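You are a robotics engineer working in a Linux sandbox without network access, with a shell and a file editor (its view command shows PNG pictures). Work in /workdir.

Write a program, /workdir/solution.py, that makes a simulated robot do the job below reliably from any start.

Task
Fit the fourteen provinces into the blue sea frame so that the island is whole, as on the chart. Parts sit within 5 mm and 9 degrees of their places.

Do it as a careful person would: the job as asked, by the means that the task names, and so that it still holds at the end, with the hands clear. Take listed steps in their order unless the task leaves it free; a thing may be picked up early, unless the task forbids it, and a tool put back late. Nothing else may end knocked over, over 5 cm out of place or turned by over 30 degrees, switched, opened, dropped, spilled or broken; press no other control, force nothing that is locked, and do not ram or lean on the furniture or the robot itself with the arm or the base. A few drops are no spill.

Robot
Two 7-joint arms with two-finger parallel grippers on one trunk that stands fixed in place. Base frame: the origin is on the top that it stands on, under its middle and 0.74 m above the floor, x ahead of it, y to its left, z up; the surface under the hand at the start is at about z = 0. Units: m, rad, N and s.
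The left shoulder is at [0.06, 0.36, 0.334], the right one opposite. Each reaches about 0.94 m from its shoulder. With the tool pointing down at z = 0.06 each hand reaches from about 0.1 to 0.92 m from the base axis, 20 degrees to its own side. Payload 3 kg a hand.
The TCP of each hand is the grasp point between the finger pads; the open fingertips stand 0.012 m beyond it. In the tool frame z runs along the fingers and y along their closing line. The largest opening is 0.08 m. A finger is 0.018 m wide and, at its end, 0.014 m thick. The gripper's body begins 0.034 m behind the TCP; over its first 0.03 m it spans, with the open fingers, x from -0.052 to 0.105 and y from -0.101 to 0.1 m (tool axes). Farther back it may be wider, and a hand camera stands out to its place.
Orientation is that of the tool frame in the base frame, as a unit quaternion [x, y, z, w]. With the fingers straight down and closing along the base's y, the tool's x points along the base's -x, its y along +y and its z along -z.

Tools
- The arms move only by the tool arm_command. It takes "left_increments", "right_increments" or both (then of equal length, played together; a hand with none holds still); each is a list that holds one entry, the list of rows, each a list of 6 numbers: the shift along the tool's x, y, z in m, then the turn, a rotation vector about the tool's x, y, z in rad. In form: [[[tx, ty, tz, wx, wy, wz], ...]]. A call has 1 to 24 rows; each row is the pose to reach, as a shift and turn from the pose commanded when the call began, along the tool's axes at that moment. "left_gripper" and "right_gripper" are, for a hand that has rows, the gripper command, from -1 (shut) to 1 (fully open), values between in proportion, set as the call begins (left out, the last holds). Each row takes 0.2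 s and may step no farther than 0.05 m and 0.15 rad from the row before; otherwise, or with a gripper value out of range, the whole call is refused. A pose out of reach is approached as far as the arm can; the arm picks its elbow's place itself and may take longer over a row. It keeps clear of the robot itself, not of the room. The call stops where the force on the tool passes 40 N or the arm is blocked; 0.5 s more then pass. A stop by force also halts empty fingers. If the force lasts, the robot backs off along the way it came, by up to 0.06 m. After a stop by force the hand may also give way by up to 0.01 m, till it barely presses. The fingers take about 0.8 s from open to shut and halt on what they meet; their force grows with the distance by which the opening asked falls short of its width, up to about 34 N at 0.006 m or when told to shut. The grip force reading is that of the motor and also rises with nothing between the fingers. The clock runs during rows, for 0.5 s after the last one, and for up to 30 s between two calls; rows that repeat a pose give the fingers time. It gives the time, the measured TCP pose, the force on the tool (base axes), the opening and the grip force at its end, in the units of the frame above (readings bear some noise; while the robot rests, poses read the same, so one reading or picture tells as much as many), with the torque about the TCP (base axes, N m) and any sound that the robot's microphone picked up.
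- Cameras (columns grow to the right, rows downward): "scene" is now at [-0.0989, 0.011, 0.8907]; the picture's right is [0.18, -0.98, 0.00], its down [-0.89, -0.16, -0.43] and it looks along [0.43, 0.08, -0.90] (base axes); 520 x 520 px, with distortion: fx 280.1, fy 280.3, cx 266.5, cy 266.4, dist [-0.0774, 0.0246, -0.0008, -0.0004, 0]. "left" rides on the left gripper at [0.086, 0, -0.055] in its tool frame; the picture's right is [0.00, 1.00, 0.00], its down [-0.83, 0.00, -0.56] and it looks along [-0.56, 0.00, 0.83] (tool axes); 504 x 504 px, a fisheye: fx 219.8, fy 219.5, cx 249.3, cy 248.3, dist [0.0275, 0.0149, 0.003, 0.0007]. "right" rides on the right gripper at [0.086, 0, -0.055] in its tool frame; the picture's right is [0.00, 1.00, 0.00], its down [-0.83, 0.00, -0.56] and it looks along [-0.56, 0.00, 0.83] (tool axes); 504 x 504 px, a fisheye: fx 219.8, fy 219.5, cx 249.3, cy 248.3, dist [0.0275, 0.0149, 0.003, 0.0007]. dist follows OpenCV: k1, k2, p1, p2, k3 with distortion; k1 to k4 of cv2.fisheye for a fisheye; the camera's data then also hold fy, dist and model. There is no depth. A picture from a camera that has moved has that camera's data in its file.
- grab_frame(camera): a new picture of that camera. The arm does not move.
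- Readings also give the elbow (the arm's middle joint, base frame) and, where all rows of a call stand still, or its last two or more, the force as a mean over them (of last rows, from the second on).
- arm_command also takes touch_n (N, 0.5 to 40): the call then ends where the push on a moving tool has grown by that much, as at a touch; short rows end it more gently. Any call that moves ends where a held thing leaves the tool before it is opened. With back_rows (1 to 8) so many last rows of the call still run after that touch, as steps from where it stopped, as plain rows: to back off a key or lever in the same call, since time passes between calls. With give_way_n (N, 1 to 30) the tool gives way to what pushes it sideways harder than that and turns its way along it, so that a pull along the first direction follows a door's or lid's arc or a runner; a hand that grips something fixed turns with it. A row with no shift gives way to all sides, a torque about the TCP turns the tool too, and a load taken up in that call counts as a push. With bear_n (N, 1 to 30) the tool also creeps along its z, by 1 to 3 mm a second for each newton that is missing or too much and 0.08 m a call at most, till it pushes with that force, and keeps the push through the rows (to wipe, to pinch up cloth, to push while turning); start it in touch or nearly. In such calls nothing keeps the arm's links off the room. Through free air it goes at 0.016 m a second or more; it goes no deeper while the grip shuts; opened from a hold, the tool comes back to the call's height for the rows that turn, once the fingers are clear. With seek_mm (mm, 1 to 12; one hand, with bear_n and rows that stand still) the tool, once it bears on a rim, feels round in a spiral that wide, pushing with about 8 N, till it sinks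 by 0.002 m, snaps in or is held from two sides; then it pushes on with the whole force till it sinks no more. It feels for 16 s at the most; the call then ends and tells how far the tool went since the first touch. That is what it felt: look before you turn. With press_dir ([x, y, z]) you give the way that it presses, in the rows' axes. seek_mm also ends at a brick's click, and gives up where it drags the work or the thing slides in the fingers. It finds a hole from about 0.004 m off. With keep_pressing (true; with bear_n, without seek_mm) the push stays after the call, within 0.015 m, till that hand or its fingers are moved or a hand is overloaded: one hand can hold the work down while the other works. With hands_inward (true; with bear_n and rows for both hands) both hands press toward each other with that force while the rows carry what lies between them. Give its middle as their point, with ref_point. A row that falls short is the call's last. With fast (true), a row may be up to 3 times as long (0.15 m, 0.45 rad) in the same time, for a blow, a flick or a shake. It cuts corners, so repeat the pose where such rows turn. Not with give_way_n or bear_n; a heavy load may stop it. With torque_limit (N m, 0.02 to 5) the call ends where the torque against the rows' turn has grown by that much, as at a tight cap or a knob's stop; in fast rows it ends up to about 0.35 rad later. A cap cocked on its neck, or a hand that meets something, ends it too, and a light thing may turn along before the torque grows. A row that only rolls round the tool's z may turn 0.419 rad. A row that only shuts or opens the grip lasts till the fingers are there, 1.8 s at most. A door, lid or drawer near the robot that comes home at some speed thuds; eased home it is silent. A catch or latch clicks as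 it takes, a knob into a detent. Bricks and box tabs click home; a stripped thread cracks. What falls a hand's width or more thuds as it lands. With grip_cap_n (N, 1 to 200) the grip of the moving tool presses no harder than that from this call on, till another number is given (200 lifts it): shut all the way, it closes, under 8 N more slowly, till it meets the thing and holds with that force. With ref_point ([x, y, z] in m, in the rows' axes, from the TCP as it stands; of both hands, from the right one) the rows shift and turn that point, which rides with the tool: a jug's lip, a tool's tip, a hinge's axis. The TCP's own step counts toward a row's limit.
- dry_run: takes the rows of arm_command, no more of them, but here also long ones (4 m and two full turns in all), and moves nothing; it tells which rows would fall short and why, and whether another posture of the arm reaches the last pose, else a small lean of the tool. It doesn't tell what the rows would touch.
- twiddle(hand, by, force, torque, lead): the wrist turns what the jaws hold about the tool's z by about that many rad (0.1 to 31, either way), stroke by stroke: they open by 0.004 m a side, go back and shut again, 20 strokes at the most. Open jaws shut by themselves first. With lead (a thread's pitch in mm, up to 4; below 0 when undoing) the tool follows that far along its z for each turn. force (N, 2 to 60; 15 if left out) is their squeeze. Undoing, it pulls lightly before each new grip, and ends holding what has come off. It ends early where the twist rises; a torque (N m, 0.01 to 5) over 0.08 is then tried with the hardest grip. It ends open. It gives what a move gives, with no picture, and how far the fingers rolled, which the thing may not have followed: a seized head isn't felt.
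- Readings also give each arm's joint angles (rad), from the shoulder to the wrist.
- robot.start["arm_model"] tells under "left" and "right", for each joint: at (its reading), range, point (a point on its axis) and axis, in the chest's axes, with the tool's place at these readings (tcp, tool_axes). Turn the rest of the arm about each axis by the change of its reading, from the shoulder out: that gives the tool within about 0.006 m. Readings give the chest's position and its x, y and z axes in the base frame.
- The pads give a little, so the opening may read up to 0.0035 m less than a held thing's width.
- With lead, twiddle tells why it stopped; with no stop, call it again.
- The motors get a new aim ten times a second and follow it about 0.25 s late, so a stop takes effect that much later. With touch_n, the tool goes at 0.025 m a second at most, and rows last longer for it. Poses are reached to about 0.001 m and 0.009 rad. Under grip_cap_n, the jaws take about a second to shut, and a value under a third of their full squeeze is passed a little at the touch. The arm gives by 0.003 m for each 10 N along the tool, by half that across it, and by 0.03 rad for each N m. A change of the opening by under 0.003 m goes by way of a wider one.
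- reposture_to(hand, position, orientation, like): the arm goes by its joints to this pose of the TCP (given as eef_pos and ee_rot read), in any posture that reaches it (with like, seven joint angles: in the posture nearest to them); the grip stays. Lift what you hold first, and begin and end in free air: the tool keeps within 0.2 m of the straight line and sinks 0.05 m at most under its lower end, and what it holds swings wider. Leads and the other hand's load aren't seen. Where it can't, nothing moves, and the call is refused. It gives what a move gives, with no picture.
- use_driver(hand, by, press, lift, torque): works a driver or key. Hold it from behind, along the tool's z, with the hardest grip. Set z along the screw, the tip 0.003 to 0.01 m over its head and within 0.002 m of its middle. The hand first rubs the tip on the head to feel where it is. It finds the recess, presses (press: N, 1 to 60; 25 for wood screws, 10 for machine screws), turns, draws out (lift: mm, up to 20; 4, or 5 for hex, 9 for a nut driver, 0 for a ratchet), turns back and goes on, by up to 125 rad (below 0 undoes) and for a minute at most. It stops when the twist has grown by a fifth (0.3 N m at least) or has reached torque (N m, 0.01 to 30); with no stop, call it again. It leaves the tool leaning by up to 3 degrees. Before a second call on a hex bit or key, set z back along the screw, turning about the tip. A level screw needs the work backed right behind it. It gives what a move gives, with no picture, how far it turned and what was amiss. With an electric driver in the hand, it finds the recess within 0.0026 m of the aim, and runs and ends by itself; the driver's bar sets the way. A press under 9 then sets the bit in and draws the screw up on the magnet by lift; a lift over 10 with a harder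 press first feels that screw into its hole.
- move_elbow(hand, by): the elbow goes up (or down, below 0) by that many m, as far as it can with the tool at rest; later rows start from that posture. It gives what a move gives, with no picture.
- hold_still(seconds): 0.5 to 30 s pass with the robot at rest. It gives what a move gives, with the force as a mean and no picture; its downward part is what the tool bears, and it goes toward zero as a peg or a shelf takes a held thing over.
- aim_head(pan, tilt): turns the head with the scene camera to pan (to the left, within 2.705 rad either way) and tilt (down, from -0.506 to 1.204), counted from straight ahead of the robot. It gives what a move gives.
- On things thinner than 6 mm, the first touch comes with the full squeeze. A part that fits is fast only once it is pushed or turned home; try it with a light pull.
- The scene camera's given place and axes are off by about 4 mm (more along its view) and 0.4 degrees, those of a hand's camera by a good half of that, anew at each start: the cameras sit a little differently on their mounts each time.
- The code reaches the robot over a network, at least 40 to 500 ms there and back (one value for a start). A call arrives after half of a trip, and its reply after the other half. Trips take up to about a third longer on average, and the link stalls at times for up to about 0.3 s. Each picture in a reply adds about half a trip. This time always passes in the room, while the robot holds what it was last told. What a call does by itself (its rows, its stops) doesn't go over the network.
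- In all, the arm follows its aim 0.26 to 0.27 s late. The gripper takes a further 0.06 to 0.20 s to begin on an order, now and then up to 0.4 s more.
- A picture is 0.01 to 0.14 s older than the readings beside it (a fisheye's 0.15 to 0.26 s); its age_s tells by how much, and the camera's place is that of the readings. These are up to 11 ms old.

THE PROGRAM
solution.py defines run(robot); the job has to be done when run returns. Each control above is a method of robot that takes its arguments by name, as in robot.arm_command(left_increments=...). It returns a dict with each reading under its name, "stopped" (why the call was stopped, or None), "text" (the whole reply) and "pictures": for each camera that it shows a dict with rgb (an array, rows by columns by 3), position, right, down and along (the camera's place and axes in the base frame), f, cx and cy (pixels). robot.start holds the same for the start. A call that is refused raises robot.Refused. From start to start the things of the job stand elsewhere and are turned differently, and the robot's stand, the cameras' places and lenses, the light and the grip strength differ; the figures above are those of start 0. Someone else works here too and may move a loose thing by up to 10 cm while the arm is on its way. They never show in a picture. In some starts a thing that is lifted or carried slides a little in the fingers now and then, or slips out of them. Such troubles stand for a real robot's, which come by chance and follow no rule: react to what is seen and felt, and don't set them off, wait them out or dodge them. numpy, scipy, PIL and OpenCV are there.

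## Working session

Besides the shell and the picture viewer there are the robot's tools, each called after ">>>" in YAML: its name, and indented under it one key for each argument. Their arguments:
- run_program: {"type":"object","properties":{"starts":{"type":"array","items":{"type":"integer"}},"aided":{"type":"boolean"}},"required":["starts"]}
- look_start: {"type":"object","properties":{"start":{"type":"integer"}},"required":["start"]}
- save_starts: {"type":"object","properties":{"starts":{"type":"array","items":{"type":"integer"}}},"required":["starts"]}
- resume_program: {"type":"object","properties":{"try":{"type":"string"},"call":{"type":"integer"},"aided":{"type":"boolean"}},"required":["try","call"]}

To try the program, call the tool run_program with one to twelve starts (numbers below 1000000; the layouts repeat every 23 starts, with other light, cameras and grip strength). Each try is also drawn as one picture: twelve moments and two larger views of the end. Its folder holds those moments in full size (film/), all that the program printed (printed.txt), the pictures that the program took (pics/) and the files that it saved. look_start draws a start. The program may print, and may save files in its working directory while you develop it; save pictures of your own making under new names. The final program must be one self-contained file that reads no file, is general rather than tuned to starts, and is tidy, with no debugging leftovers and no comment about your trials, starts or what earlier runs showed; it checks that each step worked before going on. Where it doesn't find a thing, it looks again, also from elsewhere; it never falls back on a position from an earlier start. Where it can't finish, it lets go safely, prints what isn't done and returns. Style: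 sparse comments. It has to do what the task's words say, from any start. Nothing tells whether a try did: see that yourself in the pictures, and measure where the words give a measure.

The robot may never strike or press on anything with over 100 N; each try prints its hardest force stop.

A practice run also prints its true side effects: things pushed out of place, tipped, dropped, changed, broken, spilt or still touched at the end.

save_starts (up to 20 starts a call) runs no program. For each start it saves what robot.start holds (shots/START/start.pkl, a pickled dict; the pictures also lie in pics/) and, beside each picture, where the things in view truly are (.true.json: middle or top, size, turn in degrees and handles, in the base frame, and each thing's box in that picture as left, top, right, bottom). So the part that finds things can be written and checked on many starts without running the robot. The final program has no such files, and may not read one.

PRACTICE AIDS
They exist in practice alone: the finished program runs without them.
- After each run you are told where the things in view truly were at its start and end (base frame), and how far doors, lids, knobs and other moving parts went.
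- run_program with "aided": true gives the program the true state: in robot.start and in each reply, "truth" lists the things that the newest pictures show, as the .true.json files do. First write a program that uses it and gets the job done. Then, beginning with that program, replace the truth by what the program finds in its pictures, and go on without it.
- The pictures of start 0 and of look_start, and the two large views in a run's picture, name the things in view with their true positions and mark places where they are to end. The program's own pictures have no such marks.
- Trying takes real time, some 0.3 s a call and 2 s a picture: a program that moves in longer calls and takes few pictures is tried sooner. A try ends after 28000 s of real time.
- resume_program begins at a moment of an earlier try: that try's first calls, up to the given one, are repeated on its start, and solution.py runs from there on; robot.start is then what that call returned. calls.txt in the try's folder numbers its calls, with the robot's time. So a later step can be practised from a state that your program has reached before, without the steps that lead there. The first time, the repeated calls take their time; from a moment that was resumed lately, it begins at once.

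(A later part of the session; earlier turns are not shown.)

```bash
cd /workdir && wc -l src/*.py && cat src/a_head.py src/c_geom.py src/cz_debug.py src/d_arm.py
```

```text
   11 src/a_head.py
   47 src/b_model.py
   72 src/c_geom.py
    5 src/cz_debug.py
  216 src/d_arm.py
  226 src/e_vision.py
  118 src/f_hand.py
  260 src/g_job.py
  955 total
"""Fits the fourteen provinces of the island puzzle into the sea frame.

The hand cameras find the frame, the chart and the pieces by their outlines. Each piece is taken by its
knob, measured in the hand, and lowered into its place by touch; a piece that no single grip can bring
there is set down and taken anew.
"""
import cv2
import numpy as np
from scipy.spatial.distance import cdist
from scipy.spatial.transform import Rotation

UP = np.array([0.0, 0.0, 1.0])


def unit(v):
    return v / np.maximum(np.linalg.norm(v, axis=-1, keepdims=True), 1e-12)


def dot(a, b):
    return np.sum(a * b, axis=-1)


def wrap(a):
    return (a + np.pi) % (2 * np.pi) - np.pi


def spin(axis, angle):
    k = np.cross(np.eye(3), axis)
    a = np.asarray(angle, float)[..., None, None]
    return np.eye(3) + np.sin(a) * k + (1 - np.cos(a)) * (k @ k)


def angle_about(axis, a, b):
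    return np.arctan2(dot(axis, np.cross(a, b)), dot(a, b))


def hand_axes(yaw, lean=0.0):
    """Fingers down; a positive lean raises the camera's side."""
    return spin(UP, yaw) @ np.diag([-1.0, 1.0, -1.0]) @ spin([0, 1, 0], lean)


def rigid(R, p):
    T = np.eye(4)
    T[:3, :3], T[:3, 3] = R, p
    return T


def level(x, y, z, yaw):
    return rigid(spin(UP, yaw), [x, y, z])


def nudge(v):
    return rigid(Rotation.from_rotvec(v[3:]).as_matrix(), v[:3])


def turn_of(R):
    return Rotation.from_matrix(R).as_rotvec()


def raised(T, dz):
    return rigid(T[:3, :3], T[:3, 3] + dz * UP)


def apply(T, points):
    return points @ T[:3, :3].T + T[:3, 3]


def yaw_of(T):
    return np.arctan2(T[1, 0] - T[0, 1], T[0, 0] + T[1, 1])


def tilt_of(T):
    return np.arccos(min(T[2, 2], 1.0))


def apart(A, B):
    """Distance and angle between two poses."""
    return np.linalg.norm(A[:3, 3] - B[:3, 3]), np.linalg.norm(turn_of(A[:3, :3].T @ B[:3, :3]))


inv = np.linalg.inv


import pickle, time  # dbg
np.set_printoptions(precision=3, suppress=True, linewidth=200)  # dbg
LOG, TAG, CLOCK = [], [None], []  # dbg
def note(*a): print('%5.0f' % max([h.reply['clock'] for h in CLOCK] + [0]), *a)  # dbg
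def off(A, B): D = inv(A) @ B; return '[%.2f %.2f %.2f | %.2f %.2f %.2f]' % (*(D[:3, 3] * 1000), *np.degrees(turn_of(D[:3, :3])))  # dbg
# The right arm, stretched upward, as rods (link, end, end, radius) in mm from its foot.
ARM_RODS = [
    (0, (0, -22, 0), (0, 22, 0), 86), (0, (0, -8, 65), (0, 8, 65), 78), (0, (0, 0, 110), (0, 0, 140), 70),
    (0, (-90, -15, 5), (-90, 15, 5), 78), (0, (-45, 0, 55), (-45, 0, 55), 74),
    (1, (0, 0, 170), (0, 0, 200), 56), (1, (0, -15, 230), (0, -72, 334), 56), (1, (0, -36, 334), (0, 0, 334), 56),
    (2, (0, 36, 334), (0, 72, 334), 56), (2, (0, 60, 365), (0, 10, 446), 56), (2, (0, 0, 480), (0, 0, 520), 56),
    (3, (0, 0, 555), (82, 56, 650), 57), (4, (82, 0, 650), (82, -56, 650), 57), (4, (55, -40, 685), (0, 0, 750), 57),
    (5, (0, 0, 785), (0, 0, 825), 57), (5, (0, 55, 865), (0, 85, 990), 40), (5, (0, 80, 1034), (0, 40, 1034), 50),
    (6, (0, 0, 1034), (-44, 0, 1034), 48), (6, (-88, 0, 995), (-88, 0, 1060), 46),
    (7, (-88, 0, 1085), (-88, 0, 1100), 45)]
# The hand, in mm along the tool's axes; the fingers come last.
HAND_RODS = [
    ((0, -77, -58), (0, 77, -58), 25), ((0, -77, -82), (0, 77, -82), 26), ((0, -65, -118), (0, 65, -118), 28),
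    ((-10, 90, -46), (10, 90, -46), 12), ((-10, -90, -46), (10, -90, -46), 12),
    ((-40, -5, -55), (-40, 5, -55), 13), ((-40, -5, -71), (-40, 5, -71), 13),
    ((88, 0, -66), (88, 0, -66), 19), ((40, 0, -90), (65, 0, -78), 10)]
FINGER_RODS = [((0, 23, -1), (0, 35, -24), 11), ((0, -23, -1), (0, -35, -24), 11)]
MAST_RODS = [((0, 0, 10), (0, 0, 70), 36), ((-15, 0, 110), (-150, 0, 850), 30), ((-110, 0, 900), (-110, 0, 900), 90)]
BODY_MARGIN, CHART_MARGIN, CRUISE_FLOOR = 0.03, 0.02, 0.043


def beads(a, b, radius):
    count = int(np.ceil(np.linalg.norm(np.subtract(b, a)) / (0.8 * radius))) + 1
    return np.c_[np.linspace(a, b, count), np.full(count, radius)] / 1000


MAST = np.vstack([beads(*rod) for rod in MAST_RODS])


class Room:
    """What the arms have to keep clear of, as far as it has been seen."""

    def __init__(self):
        self.chart = None
        self.knobs = np.zeros((0, 3))
        self.span = None

    def distance(self, p):
        if self.chart is None:
            return p[..., 2] - CHART_HEIGHT + np.maximum(0.4 - p[..., 0], 0)
        x, y, z = np.moveaxis(apply(inv(self.chart), p), -1, 0)
        face = np.maximum(-y * np.sin(CHART_LEAN) + z * np.cos(CHART_LEAN), z - CHART_HEIGHT)
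        side = np.abs(x) - CHART_HALF_WIDTH
        # Beside the pieces, the chart's row of the table may hold other tall things.
        if self.span is not None:
            side = np.minimum(side, np.minimum(p[..., 1] - self.span[0], self.span[1] - p[..., 1]))
        wedge = np.hypot(np.maximum(face, 0), np.maximum(side, 0)) + np.minimum(np.maximum(face, side), 0)
        return np.minimum(wedge, CHART_DEPTH + 0.09 - y)


class Chain:
    """Kinematics and clearances of one arm."""

    def __init__(self, model, chest, room):
        axis = unit(np.array(model['axis'], float))
        point = np.array(model['point']) + chest
        tcp, tool = np.array(model['tcp']) + chest, np.array(model['tool_axes']).T
        for i in range(7):
            back = spin(axis[i], -model['at'][i])
            axis[i + 1:] = axis[i + 1:] @ back.T
            point[i + 1:] = (point[i + 1:] - point[i]) @ back.T + point[i]
            tcp, tool = back @ (tcp - point[i]) + point[i], back @ tool
        self.axis, self.point, self.tcp, self.tool = np.round(axis), point, tcp, np.round(tool)
        self.low, self.high = np.array(model['range']).T + [[0.025], [-0.025]]
        self.foot = point[0] * [1, 1, 0]
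        self.outward = np.sign(self.foot[1])
        self.room = room
        self.others = MAST
        parts = [(k, beads(*rod) * [1, -self.outward, 1, 1] + [*self.foot, 0]) for k, *rod in ARM_RODS]
        parts += [(k, beads(*rod) + [*tcp, 0]) for k, rods in ((7, HAND_RODS), (8, FINGER_RODS)) for rod in rods]
        self.link = np.concatenate([[k] * len(b) for k, b in parts])
        shape = np.vstack([b for _, b in parts])
        self.centre, self.radius = shape[:, :3], shape[:, 3]

    def links(self, q):
        R, t = [np.broadcast_to(np.eye(3), q.shape[:-1] + (3, 3))], [np.zeros(q.shape[:-1] + (3,))]
        for i in range(7):
            turned = R[-1] @ spin(self.axis[i], q[..., i])
            t.append(t[-1] + (R[-1] - turned) @ self.point[i])
            R.append(turned)
        return R, t

    def forward(self, q):
        R, t = self.links(q)
        return R[7] @ self.tool, R[7] @ self.tcp + t[7]

    def balls(self, q):
        R, t = self.links(q)
        return np.concatenate([self.centre[self.link == k] @ np.swapaxes(R[min(k, 7)], -1, -2)
                               + t[min(k, 7)][..., None, :] for k in range(9)], -2)

    def slack(self, q, floor=None):
        """Room to spare for each posture; with floor, the fingers too must stay above that height."""
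        if len(q) > 400:
            return np.concatenate([self.slack(q[i:i + 400], floor) for i in range(0, len(q), 400)])
        balls, r = self.balls(q), self.radius
        far, wrist, trunk, body = self.link >= 3, self.link >= 5, self.link <= 2, (self.link >= 5) & (self.link < 8)
        a, b = balls[:, wrist], balls[:, trunk]
        squares = dot(a, a)[:, :, None] + dot(b, b)[:, None] - 2 * a @ np.swapaxes(b, 1, 2)
        own = (np.sqrt(np.maximum(squares, 0)) - r[trunk]).min(2) - r[wrist]
        rest = (cdist(balls[:, far].reshape(-1, 3), self.others[:, :3]) - self.others[:, 3]).min(1)
        height = balls[..., 2] - r
        gaps = [own - BODY_MARGIN, rest.reshape(len(q), -1) - r[far] - BODY_MARGIN,
                self.room.distance(balls[:, far]) - r[far] - CHART_MARGIN,
                balls[:, far, 0] - r[far] + 0.3, height[:, far & (self.link < 7)] - 0.07,
                3 * (height[:, body] - 0.024) if floor is None else 3 * (height[:, wrist] - floor),
                np.minimum(q - self.low, self.high - q) / 4]
        if len(self.room.knobs):
            near = cdist(balls[:, body].reshape(-1, 3), self.room.knobs).min(1)
            gaps.append(3 * (near.reshape(len(q), -1) - r[body] - 0.013))
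        return np.min([g.min(1) for g in gaps], 0)

    def postures(self, R, p, swings):
        """The arm's postures (..., swing, 8, 7) for tool poses, nan where there is none.

        A swing turns the wrist about the tool's axis, away from the line to the arm's foot.
        """
        inward = np.einsum('...ij,...i->...j', R, (self.foot - p) * [1, 1, 0])
        q7 = wrap(-self.axis[6, 2] * np.arctan2(inward[..., 1], inward[..., 0])[..., None] + swings)
        link6 = (R @ self.tool.T)[..., None, :, :] @ spin(self.axis[6], -q7)
        a6, a7 = link6[..., 1], link6[..., 2]
        span = (p - self.point[0])[..., None, :] + link6 @ (self.point[4] - self.tcp)
        upper, fore = self.point[3] - self.point[0], self.point[4] - self.point[3]
        bend = (dot(span, span) - upper @ upper - fore @ fore) / (2 * np.linalg.norm(upper) * np.linalg.norm(fore))
        found = []
        with np.errstate(invalid='ignore'):
            q4 = np.arccos(bend) + angle_about(self.axis[3], fore, upper)
            rise = (spin(self.axis[3], -q4) @ upper + fore)[..., 2]
            flat = span - a6 * dot(span, a6)[..., None]
            off = np.arccos(rise / np.linalg.norm(flat, axis=-1))[..., None]
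            for side in (1, -1):
                a5 = unit(flat) * np.cos(off) + side * np.cross(a6, unit(flat)) * np.sin(off)
                a4 = unit(np.cross(span, a5))
                a3 = a5 * np.cos(q4)[..., None] - np.cross(a4, a5) * np.sin(q4)[..., None]
                for a2 in (unit(np.cross(UP, a3)), unit(np.cross(a3, UP))):
                    q = np.stack([np.arctan2(-a2[..., 0], a2[..., 1]), angle_about(a2, UP, a3), angle_about(a3, a2, a4),
                                  q4, angle_about(a5, a4, a6), angle_about(a6, a5, a7)], -1) * self.axis[:6].sum(1)
                    found += [np.concatenate([q, last[..., None]], -1) for last in (q7, q7 - 2 * np.pi)]
            q = np.stack(found, -2)
            q[~((q > self.low) & (q < self.high)).all(-1) | (np.abs(q[..., 2]) > 2.0)] = np.nan
        return q

    def settle(self, q, T, rows=slice(None)):
        """The posture nearest to q that has the tool at a pose, in the given rows of the pose's error."""
        for _ in range(12):
            turns, shifts = self.links(q)
            now = turns[7] @ self.tcp + shifts[7]
            error = np.r_[T[:3, 3] - now, turn_of(T[:3, :3] @ (turns[7] @ self.tool).T)][rows]
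            if np.abs(error).max() < 1e-4:
                return q
            axes = np.array([turns[i] @ self.axis[i] for i in range(7)])
            pivots = np.array([turns[i] @ self.point[i] + shifts[i] for i in range(7)])
            ease = np.clip(np.minimum(q - self.low, self.high - q) / 0.15, 0.05, 1)
            J = np.hstack([np.cross(axes, now - pivots), axes]).T[rows] * ease
            q = q + ease * (J.T @ np.linalg.solve(J @ J.T + 1e-6 * np.eye(len(J)), error))
        return None

    def at(self, q):
        return rigid(*self.forward(q))

    def levelled(self, q, load, height):
        """A posture near q with the tool at a height, and with the load, if there is one, level."""
        T = self.at(q)
        if load is not None:
            T = level(0, 0, 0, yaw_of(T @ load)) @ inv(load)
        return self.settle(q, rigid(T[:3, :3], height * UP), [2] if load is None else [2, 3, 4])

    def leg(self, a, b, load, depth=4):
        """Postures after a up to b, between which straight joint moves keep the tool's height; None if there are none."""
        middle, height = (a + b) / 2, (self.at(a)[2, 3] + self.at(b)[2, 3]) / 2
        T = self.at(middle)
        sag = height - T[2, 3]
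        kept = sag < 0.004 + 0.15 * max(height - 0.09, 0) and (load is None or sag > -0.012 and tilt_of(T @ load) < 0.12)
        if kept and np.abs(b - a)[:6].max() < 1.0:
            return [b]
        middle = self.levelled(middle, load, height) if not kept else middle
        if middle is None or depth == 0:
            return None
        halves = self.leg(a, middle, load, depth - 1), self.leg(middle, b, load, depth - 1)
        return halves[0] + halves[1] if all(halves) else None

    def route(self, start, goal, load, rng):
        """Postures from start to goal with clear straight joint moves between them, or None."""
        floor = CRUISE_FLOOR + (0 if load is None else PLATE)
        least = min(0.004, self.slack(np.array([start, goal]), floor).min() - 0.003)

        def clear(a, b):
            path = self.leg(a, b, load)
            steps = [np.linspace(p, q, int(np.abs(q - p).max() / 0.04) + 2) for p, q in zip([a] + (path or []), path or [])]
            return path if path and self.slack(np.vstack(steps), floor).min() >= least else None
        if path := clear(start, goal):
            return path
        low = np.maximum(np.minimum(start, goal) - 0.9, self.low)
        high = np.minimum(np.maximum(start, goal) + 0.9, self.high)
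        trees = [[[start]], [[goal]]]
        for turn in range(400):
            aim, tips = rng.uniform(low, high), []
            for tree, stride in ((trees[turn % 2], 0.6), (trees[1 - turn % 2], np.inf)):
                branch = min(tree, key=lambda b: np.linalg.norm(b[-1] - aim))
                aim = branch[-1] + (aim - branch[-1]) * min(1, stride / np.linalg.norm(aim - branch[-1]))
                if load is not None and not tips:
                    aim = self.levelled(aim, load, self.at(start)[2, 3])
                if aim is None or not clear(branch[-1], aim):
                    break
                tips.append(branch + [aim])
                tree.append(tips[-1])
            if len(tips) == 2:
                stops, path = tips[turn % 2][1:] + tips[1 - turn % 2][-2::-1], [start]
                while stops:
                    for k in range(len(stops), 0, -1):
                        if part := clear(path[-1], stops[k - 1]):
                            break
                    path, stops = path + (part or stops[:1]), stops[k:]
                return path[1:]
        return None
```

```bash
cd /workdir && cat src/f_hand.py src/g_job.py
```

```text
PARK = np.array([-1.57, -0.4, 0, 2.3, 0, 1.24, 0])
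CAMERA = np.array([0.086, 0, -0.055])
WIDE, NARROW = 0.036, 0.023
SWINGS = np.array([0, 0.12, -0.12, 0.35, -0.35, 0.7, -0.7, 1.1, -1.1, 1.6, -1.6, 2.2, -2.2, 2.7, -2.7, np.pi])


class Blocked(Exception):
    """A step did not go as it should."""


class Hand(Chain):
    def __init__(self, robot, side, room):
        super().__init__(robot.start['arm_model'][side], np.array(robot.start['chest position']), room)
        self.robot, self.side, self.mate = robot, side, None
        self.errors, self.calibrated, self.load = np.zeros(9), False, None
        self.rng = np.random.default_rng(0)
        self.read(robot.start)

    def read(self, reply):
        self.q = np.array(reply[f'{self.side}_joint angles'])
        self.pose = rigid(Rotation.from_quat(reply[f'{self.side}_ee_rot']).as_matrix(), reply[f'{self.side}_eef_pos'])
        self.gap, self.stopped = reply[f'{self.side}_finger_gap'], reply.get('stopped')
        self.reply = reply  # dbg
        if self.stopped and 'as was asked' not in self.stopped: note('STOP', self.side, self.stopped)  # dbg

    def mind(self, q):
        """Keeps clear of the other arm in that posture."""
        self.others = np.vstack([MAST, np.c_[self.mate.balls(q), self.mate.radius]])

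    def move(self, T, opening=None, step=0.04, **options):
        """A straight move of the tool; returns whether it ran to its end."""
        D = inv(self.pose) @ T
        shift, turn = D[:3, 3], turn_of(D[:3, :3])
        count = int(max(np.linalg.norm(shift) / step, np.linalg.norm(turn) / 0.12)) + 1
        options[f'{self.side}_increments'] = [[(np.r_[shift, turn] * (k + 1) / count).tolist() for k in range(count)]]
        if opening is not None:
            options[f'{self.side}_gripper'] = opening / 0.04 - 1
        self.read(self.robot.arm_command(**options))
        return not self.stopped

    def fingers(self, opening):
        self.move(self.pose, opening)

    def assume(self, q, T=None):
        """A move by the joints."""
        T = self.at(q) if T is None else T
        try:
            self.read(self.robot.reposture_to(hand=self.side, position=T[:3, 3].tolist(), like=q.tolist(),
                                              orientation=Rotation.from_matrix(T[:3, :3]).as_quat().tolist()))
        except self.robot.Refused as refusal:
            note('REFUSED', self.side, self.q, q, self.slack(np.array([self.q, q])), refusal)  # dbg
            raise Blocked(refusal)
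        if np.abs(self.q - q).max() > 0.15: note('OTHER', self.side, q, self.q, self.slack(np.array([q, self.q])))  # dbg
        if self.stopped or apart(self.pose, T)[0] > 0.01:
            raise Blocked(f'the {self.side} arm did not arrive: {self.stopped}')

    def shift(self, T):
        """A short move in free air, more exact than a straight one."""
        q = self.settle(self.q, T)
        if q is None:
            raise Blocked(f'a pose is beyond the {self.side} arm')
        self.assume(q, T)

    def travel(self, goal):
        self.mind(self.mate.q)
        for _ in range(4):
            path = self.route(self.q, goal, self.load, self.rng)
            if path is None:
                break
            for k, q in enumerate(path, 1):
                self.assume(q)
                if k == len(path):
                    return
                if np.abs(self.q - q).max() > 0.25:
                    break
        raise Blocked(f'no clear way for the {self.side} arm')

    def park(self):
        if np.abs(self.q - PARK).max() > 0.3:
            self.travel(PARK)

    def look(self, steady=True):
        if steady:
            self.read(self.robot.hold_still(seconds=0.5))
        picture = self.robot.grab_frame(camera=self.side)['pictures'][self.side]
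        LOG.append(dict(pic=picture, gap=self.gap, tool=self.pose, errors=self.errors, side=self.side, load=self.load, q=self.q, tag=TAG[0]))  # dbg
        return View(picture, self.gap, self.pose).correct(self.errors)

    def choices(self, poses, floor=None, least=0.0):
        """For each pose of the tool, its clear postures and their costs."""
        poses = np.array(poses)
        q = self.postures(poses[:, :3, :3], poses[:, :3, 3], SWINGS).reshape(len(poses), -1, 7)
        owner, column = np.nonzero(~np.isnan(q[..., 0]))
        q = q[owner, column]
        slack = self.slack(q, floor) if len(q) else np.zeros(0)
        cost = (0.25 * np.abs(q[:, 2]) + 0.3 * np.abs(q[:, 4]) + 2 * np.maximum(0.5 - q[:, 5], 0)
                + 2 * np.maximum(0.7 - q[:, 3], 0) + 2.5 * np.exp(-np.maximum(slack, -0.01) / 0.008))
        return [(q[mine], cost[mine]) for mine in ((owner == k) & (slack > least) for k in range(len(poses)))]

    def effort(self, a, b):
        return np.abs(a - b) @ [0.3, 0.3, 0.3, 0.3, 0.3, 0.3, 0.12]

    def vantage(self, point, height, yaws):
        """The best posture, and its cost, that has a point in the camera's view from about that height."""
        poses, extra = [], []
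        for pull in (0, 0.1, 0.2):
            for yaw in yaws:
                R = hand_axes(yaw, 0.25)
                eye = (point + pull * unit((self.foot - point) * [1, 1, 0])
                       + (height + pull / 2) * (UP - 0.25 * spin(UP, yaw)[0] * [1, -1, 0]))
                poses.append(rigid(R, eye - R @ CAMERA))
                extra.append(12 * pull)
        self.mind(PARK)
        options = [(c + e + self.effort(q, self.q), q)
                   for (qs, costs), e in zip(self.choices(poses, CRUISE_FLOOR, 0.006), extra) for q, c in zip(qs, costs)]
        return min(options, key=lambda option: option[0], default=(np.inf, None))


HOVER, CARRY = 0.04, 0.05
ALL_YAWS = np.arange(24) * np.pi / 12


def grip_at(yaw, lean, out=0.0):
    """The tool's pose on a knob, in the piece's axes; out moves it toward the side to which it leans."""
    height = 0.0025 + 0.012 * np.cos(lean) + 0.009 * abs(np.sin(lean))
    return rigid(hand_axes(yaw, lean), spin(UP, yaw) @ [out * np.sign(lean), 0, height])


def carried(T):
    """A piece's pose at carrying height."""
    return level(*T[:2, 3], CARRY + PLATE, yaw_of(T))


class Job:
    def __init__(self, robot):
        self.room = Room()
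        self.hands = [Hand(robot, side, self.room) for side in ('left', 'right')]
        self.hands[0].mate, self.hands[1].mate = self.hands[::-1]
        self.pieces = [Piece(*province) for province in PROVINCES]
        self.frame, self.chart_score = None, 0.45

    def place(self, piece):
        return self.frame @ piece.home

    def on_frame(self, point, margin=0.0):
        return self.frame is not None and (np.abs(apply(inv(self.frame), point)[..., :2]) < FRAME_HALF + margin).all(-1)

    def look_at(self, point, height, yaws=ALL_YAWS[::2], hands=None):
        """A view of a point, or None if no arm gets there."""
        point = np.array([point[0], point[1], 0])
        options = [(*hand.vantage(point, height, yaws), hand) for hand in hands or self.hands]
        cost, q, hand = min(options, key=lambda option: option[0])
        if q is None:
            return None
        try:
            hand.mate.park()
            hand.travel(q)
        except Blocked as trouble:
            note('look_at blocked', trouble)  # dbg
            return None
        return hand.look()

    def take_in(self, view):
        """Adds what a view shows of the chart, the frame and the loose pieces."""
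        if self.chart_score < 0.62:
            chart, score = find_chart(view)
            if score > self.chart_score:
                self.room.chart, self.chart_score = chart, score
                note('chart', chart[:2, 3], np.degrees(yaw_of(chart)), score)  # dbg
        if self.frame is None:
            self.frame = find_frame(view)
            if self.frame is not None: note('frame', self.frame[:2, 3], np.degrees(yaw_of(self.frame)))  # dbg
        for colour in {piece.colour for piece in self.pieces if not piece.seated and piece.trust < 0.55}:
            kinds = [piece for piece in self.pieces if piece.colour == colour]
            for spot in view.spots(colour, PLATE):
                if self.room.chart is not None and self.room.distance(spot) < 0:
                    continue
                piece, T, trust = recognise(view, kinds, spot)
                if trust > piece.trust and not piece.seated:
                    piece.pose, piece.trust = T, trust
                    note('  seen', piece.name, T[:2, 3], '%.0f %.2f' % (np.degrees(yaw_of(T)), trust))  # dbg

    def survey(self, wanted, yaws):
        """Looks over the table till the frame, the chart and the wanted pieces are known."""
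        points = [(0.36, y) for y in (0.25, 0.52, 0.8, 0, -0.22, -0.45)]
        points += [(0.17, y) for y in (-0.55, -0.14, 0.14, 0.58, 0.85)] + [(0.55, y) for y in (0.8, 0.5, 0.2, -0.1, -0.4)]
        for point in points:
            if self.frame is not None and self.room.chart is not None and all(p.trust > 0.3 for p in wanted):
                return
            if self.frame is None or abs(point[1] - self.frame[1, 3]) < 0.6:
                TAG[0] = ('survey', point)  # dbg
                view = self.look_at(point, 0.4 if point[0] > 0.3 else 0.3, yaws)
                note('survey', point, None if view is None else view.eye)  # dbg
                if view:
                    self.take_in(view)

    def calibrate(self, hand):
        TAG[0] = ('calib',)  # dbg
        views = [self.look_at(self.frame[:3, 3], 0.16, yaw + grid(0.6, 0.3), [hand]) for yaw in np.arange(-1, 3) * np.pi / 2]
        views = [view for view in views if view]
        if not views:
            raise Blocked(f'the {hand.side} camera gets no view of the frame')
        self.track_frame(views[0])
        hand.errors, self.frame = calibrate(views, self.frame)
        hand.calibrated = True
        note('calibrated', hand.side, len(views), hand.errors * 1000, self.frame[:2, 3], np.degrees(yaw_of(self.frame)))  # dbg

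    def track_frame(self, view):
        """Updates the frame's pose; returns how far its corners have moved."""
        T, share = fit([view], FRAME, self.frame)
        if share < 0.3:
            T, score = view.match(FRAME, turned(self.frame, 0.8, 0.04), 0.13)
            T, share = fit([view], FRAME, T)
        if share < 0.3:
            raise Blocked('the frame is not in view')
        distance, turn = apart(T, self.frame)
        note('  frame share %.2f moved' % share, off(self.frame, T))  # dbg
        self.frame = T
        return distance + 0.17 * turn

    def mind_knobs(self, but):
        self.room.knobs = np.array([p.pose[:3, 3] + (KNOB - 0.005) * UP for p in self.pieces
                                    if p.pose is not None and p is not but]).reshape(-1, 3)

    def plans(self, start, goal, grips, hands):
        """Ways to bring a piece from start to goal in one grip, best first: hand, grip, posture over start, over goal."""
        options = []
        for hand in hands:
            hand.mind(PARK)
            ends = [hand.choices([T @ grip for grip in grips]) for T in (start, goal)]
            for grip, (first, first_cost), (last, last_cost) in zip(grips, *ends):
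                if len(first) and len(last):
                    cost = (first_cost + 0.5 * hand.effort(first, hand.q))[:, None] + last_cost + hand.effort(first[:, None], last)
                    i, j = np.unravel_index(cost.argmin(), cost.shape)
                    options.append((cost[i, j] + 3 * abs(grip[2, 0]) + 1.0 * (not hand.calibrated), hand, grip, first[i], last[j]))
        for cost, hand, grip, first, last in sorted(options, key=lambda option: option[0])[:12]:
            first = hand.settle(first, raised(start @ grip, HOVER))
            last = hand.settle(last, carried(goal) @ grip)
            if first is not None and last is not None and hand.slack(np.array([first, last])).min() > -0.002:
                yield cost, hand, grip, first, last

    def plan(self, start, goal):
        best = None
        for leans, good in (((0,), 2.5), ((-0.25, 0.3), 5), ((-0.45, 0.5, 0.7), np.inf)):
            grips = [grip_at(yaw, lean) for yaw in ALL_YAWS for lean in leans]
            option = next(self.plans(start, goal, grips, self.hands), None)
            if option and (best is None or option[0] < best[0]):
                best = option
            if best and best[0] < good:
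                break
        return best

    def locate(self, view, piece):
        """Updates a loose piece's pose from a near view; returns how far it has moved."""
        T, score = view.match(piece, turned(piece.pose, 0.12, 0.06), 0.015)
        T, share = fit([view], piece, T)
        note('  locate %.2f %.2f' % (score, share), off(piece.pose, T))  # dbg
        if score < 0.6 or share < 0.6:
            piece.trust = 0
            self.take_in(view)
            raise Blocked(f'the {piece.name} province is not where it was')
        moved, piece.pose = apart(T, piece.pose)[0], T
        return moved

    def measure_load(self, hand, view, piece):
        expected = hand.pose @ hand.load
        T, share = fit([view], piece, expected, [0.002, 0.002, 0, 0, 0, 0.05])
        note('  load %.2f gap %.4f' % (share, hand.gap), off(expected, T), off(expected, fit([view], piece, T, [0.002, 0.002, 0.002, 0.05, 0.05, 0.05])[0]))  # dbg
        hand.load = inv(hand.pose) @ T
        return share

    def pick(self, hand, piece, grip, over):
        hand.mate.park()
        if abs(hand.gap - WIDE) > 0.003:
            hand.fingers(WIDE)
        hand.travel(over)
        TAG[0] = ('hover', piece.name)  # dbg
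        while self.locate(hand.look(), piece) > 0.005:
            hand.shift(raised(piece.pose @ grip, HOVER))
        hand.shift(raised(piece.pose @ grip, 0.025))
        if not hand.move(piece.pose @ grip, touch_n=6):
            raise Blocked('the fingers met something')
        hand.fingers(0)
        note('  grip', off(piece.pose @ grip, hand.pose), hand.gap)  # dbg
        if not 0.008 < hand.gap < 0.017:
            raise Blocked('the fingers missed the knob')
        hand.load = inv(hand.pose) @ piece.pose
        hand.move(carried(piece.pose) @ inv(hand.load), step=0.02)
        TAG[0] = ('lifted', piece.name)  # dbg
        self.measure_load(hand, hand.look(), piece)

    def insert(self, hand, piece):
        TAG[0] = ('over', piece.name)  # dbg
        view = hand.look()
        self.track_frame(view)
        self.measure_load(hand, view, piece)
        hand.shift(raised(self.place(piece), PLATE + 0.003) @ inv(hand.load))
        TAG[0] = ('low', piece.name)  # dbg
        view = hand.look()
        self.track_frame(view)
        self.measure_load(hand, view, piece)
        home = self.place(piece)
        for k in range(4):
            note('  above', off(home, hand.pose @ hand.load))  # dbg
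            hand.shift(raised(home, PLATE + 0.0015) @ inv(hand.load))
        note('  above', off(home, hand.pose @ hand.load))  # dbg
        hand.move(raised(hand.pose, -0.012), step=0.003, touch_n=3)
        note('  down', off(home, hand.pose @ hand.load), hand.stopped, hand.reply[hand.side + '_wrist_force'])  # dbg
        if (hand.pose @ hand.load)[2, 3] - RIM > 0.002:
            hand.move(hand.pose, bear_n=6, seek_mm=3)
            note('  seek', off(home, hand.pose @ hand.load), hand.reply['text'][:300])  # dbg
        if (hand.pose @ hand.load)[2, 3] - RIM > 0.002:
            hand.move(raised(hand.pose, -0.01), step=0.003, touch_n=3)
            note('  down', off(home, hand.pose @ hand.load), hand.stopped)  # dbg
        piece.pose, piece.seated = hand.pose @ hand.load, True
        hand.fingers(NARROW)
        hand.load = None
        hand.move(raised(hand.pose, HOVER), step=0.02)
        TAG[0] = ('placed', piece.name)  # dbg
        view = hand.look()
        T, score = view.match(piece, turned(home, 0.09, 0.03), 0.006)
        T2, share = fit([view], piece, T)
        note('  placed %.2f %.2f' % (score, share), off(home, T), off(home, T2))  # dbg

    def bring(self, piece):
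        if not piece.trust:
            self.survey([piece], ALL_YAWS[::2])
        if not piece.trust:
            raise Blocked(f'the {piece.name} province is not to be seen')
        self.mind_knobs(piece)
        plan = self.plan(piece.pose, self.place(piece))
        if plan is None:
            raise Blocked(f'the {piece.name} province is out of reach')
        cost, hand, grip, first, last = plan
        note(piece.name, hand.side, '%.2f lean %.2f' % (cost, grip[2, 0]), first, last)  # dbg
        if not hand.calibrated:
            self.calibrate(hand)
        self.pick(hand, piece, grip, first)
        hand.travel(hand.settle(last, carried(self.place(piece)) @ inv(hand.load)))
        self.insert(hand, piece)

    def back_off(self):
        for hand in self.hands:
            if hand.gap < NARROW - 0.003:
                hand.fingers(NARROW)
            hand.load = None
            if hand.pose[2, 3] < 0.06:
                hand.move(raised(hand.pose, 0.075 - hand.pose[2, 3]), step=0.02)

    def work(self):
        for hand in self.hands:
            hand.move(raised(hand.pose, 0.36 - hand.pose[2, 3]), WIDE)
        for hand in self.hands:
            self.take_in(hand.look())
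        self.survey(self.pieces, grid(0.5, 0.5))
        ys = [p.pose[1, 3] for p in self.pieces if p.trust]
        self.room.span = min(ys) - 0.15, max(ys) + 0.15
        for piece in self.pieces:
            for attempt in range(3):
                try:
                    self.bring(piece)
                    break
                except Blocked as trouble:
                    note('BLOCKED', trouble)  # dbg
                    self.back_off()
        for hand in self.hands:
            hand.park()


def run(robot):
    job = Job(robot)
    CLOCK[:] = job.hands  # dbg
    try:
        job.work()
    finally:
        pickle.dump(LOG, open('log.pkl', 'wb'))  # dbg
        pass
```

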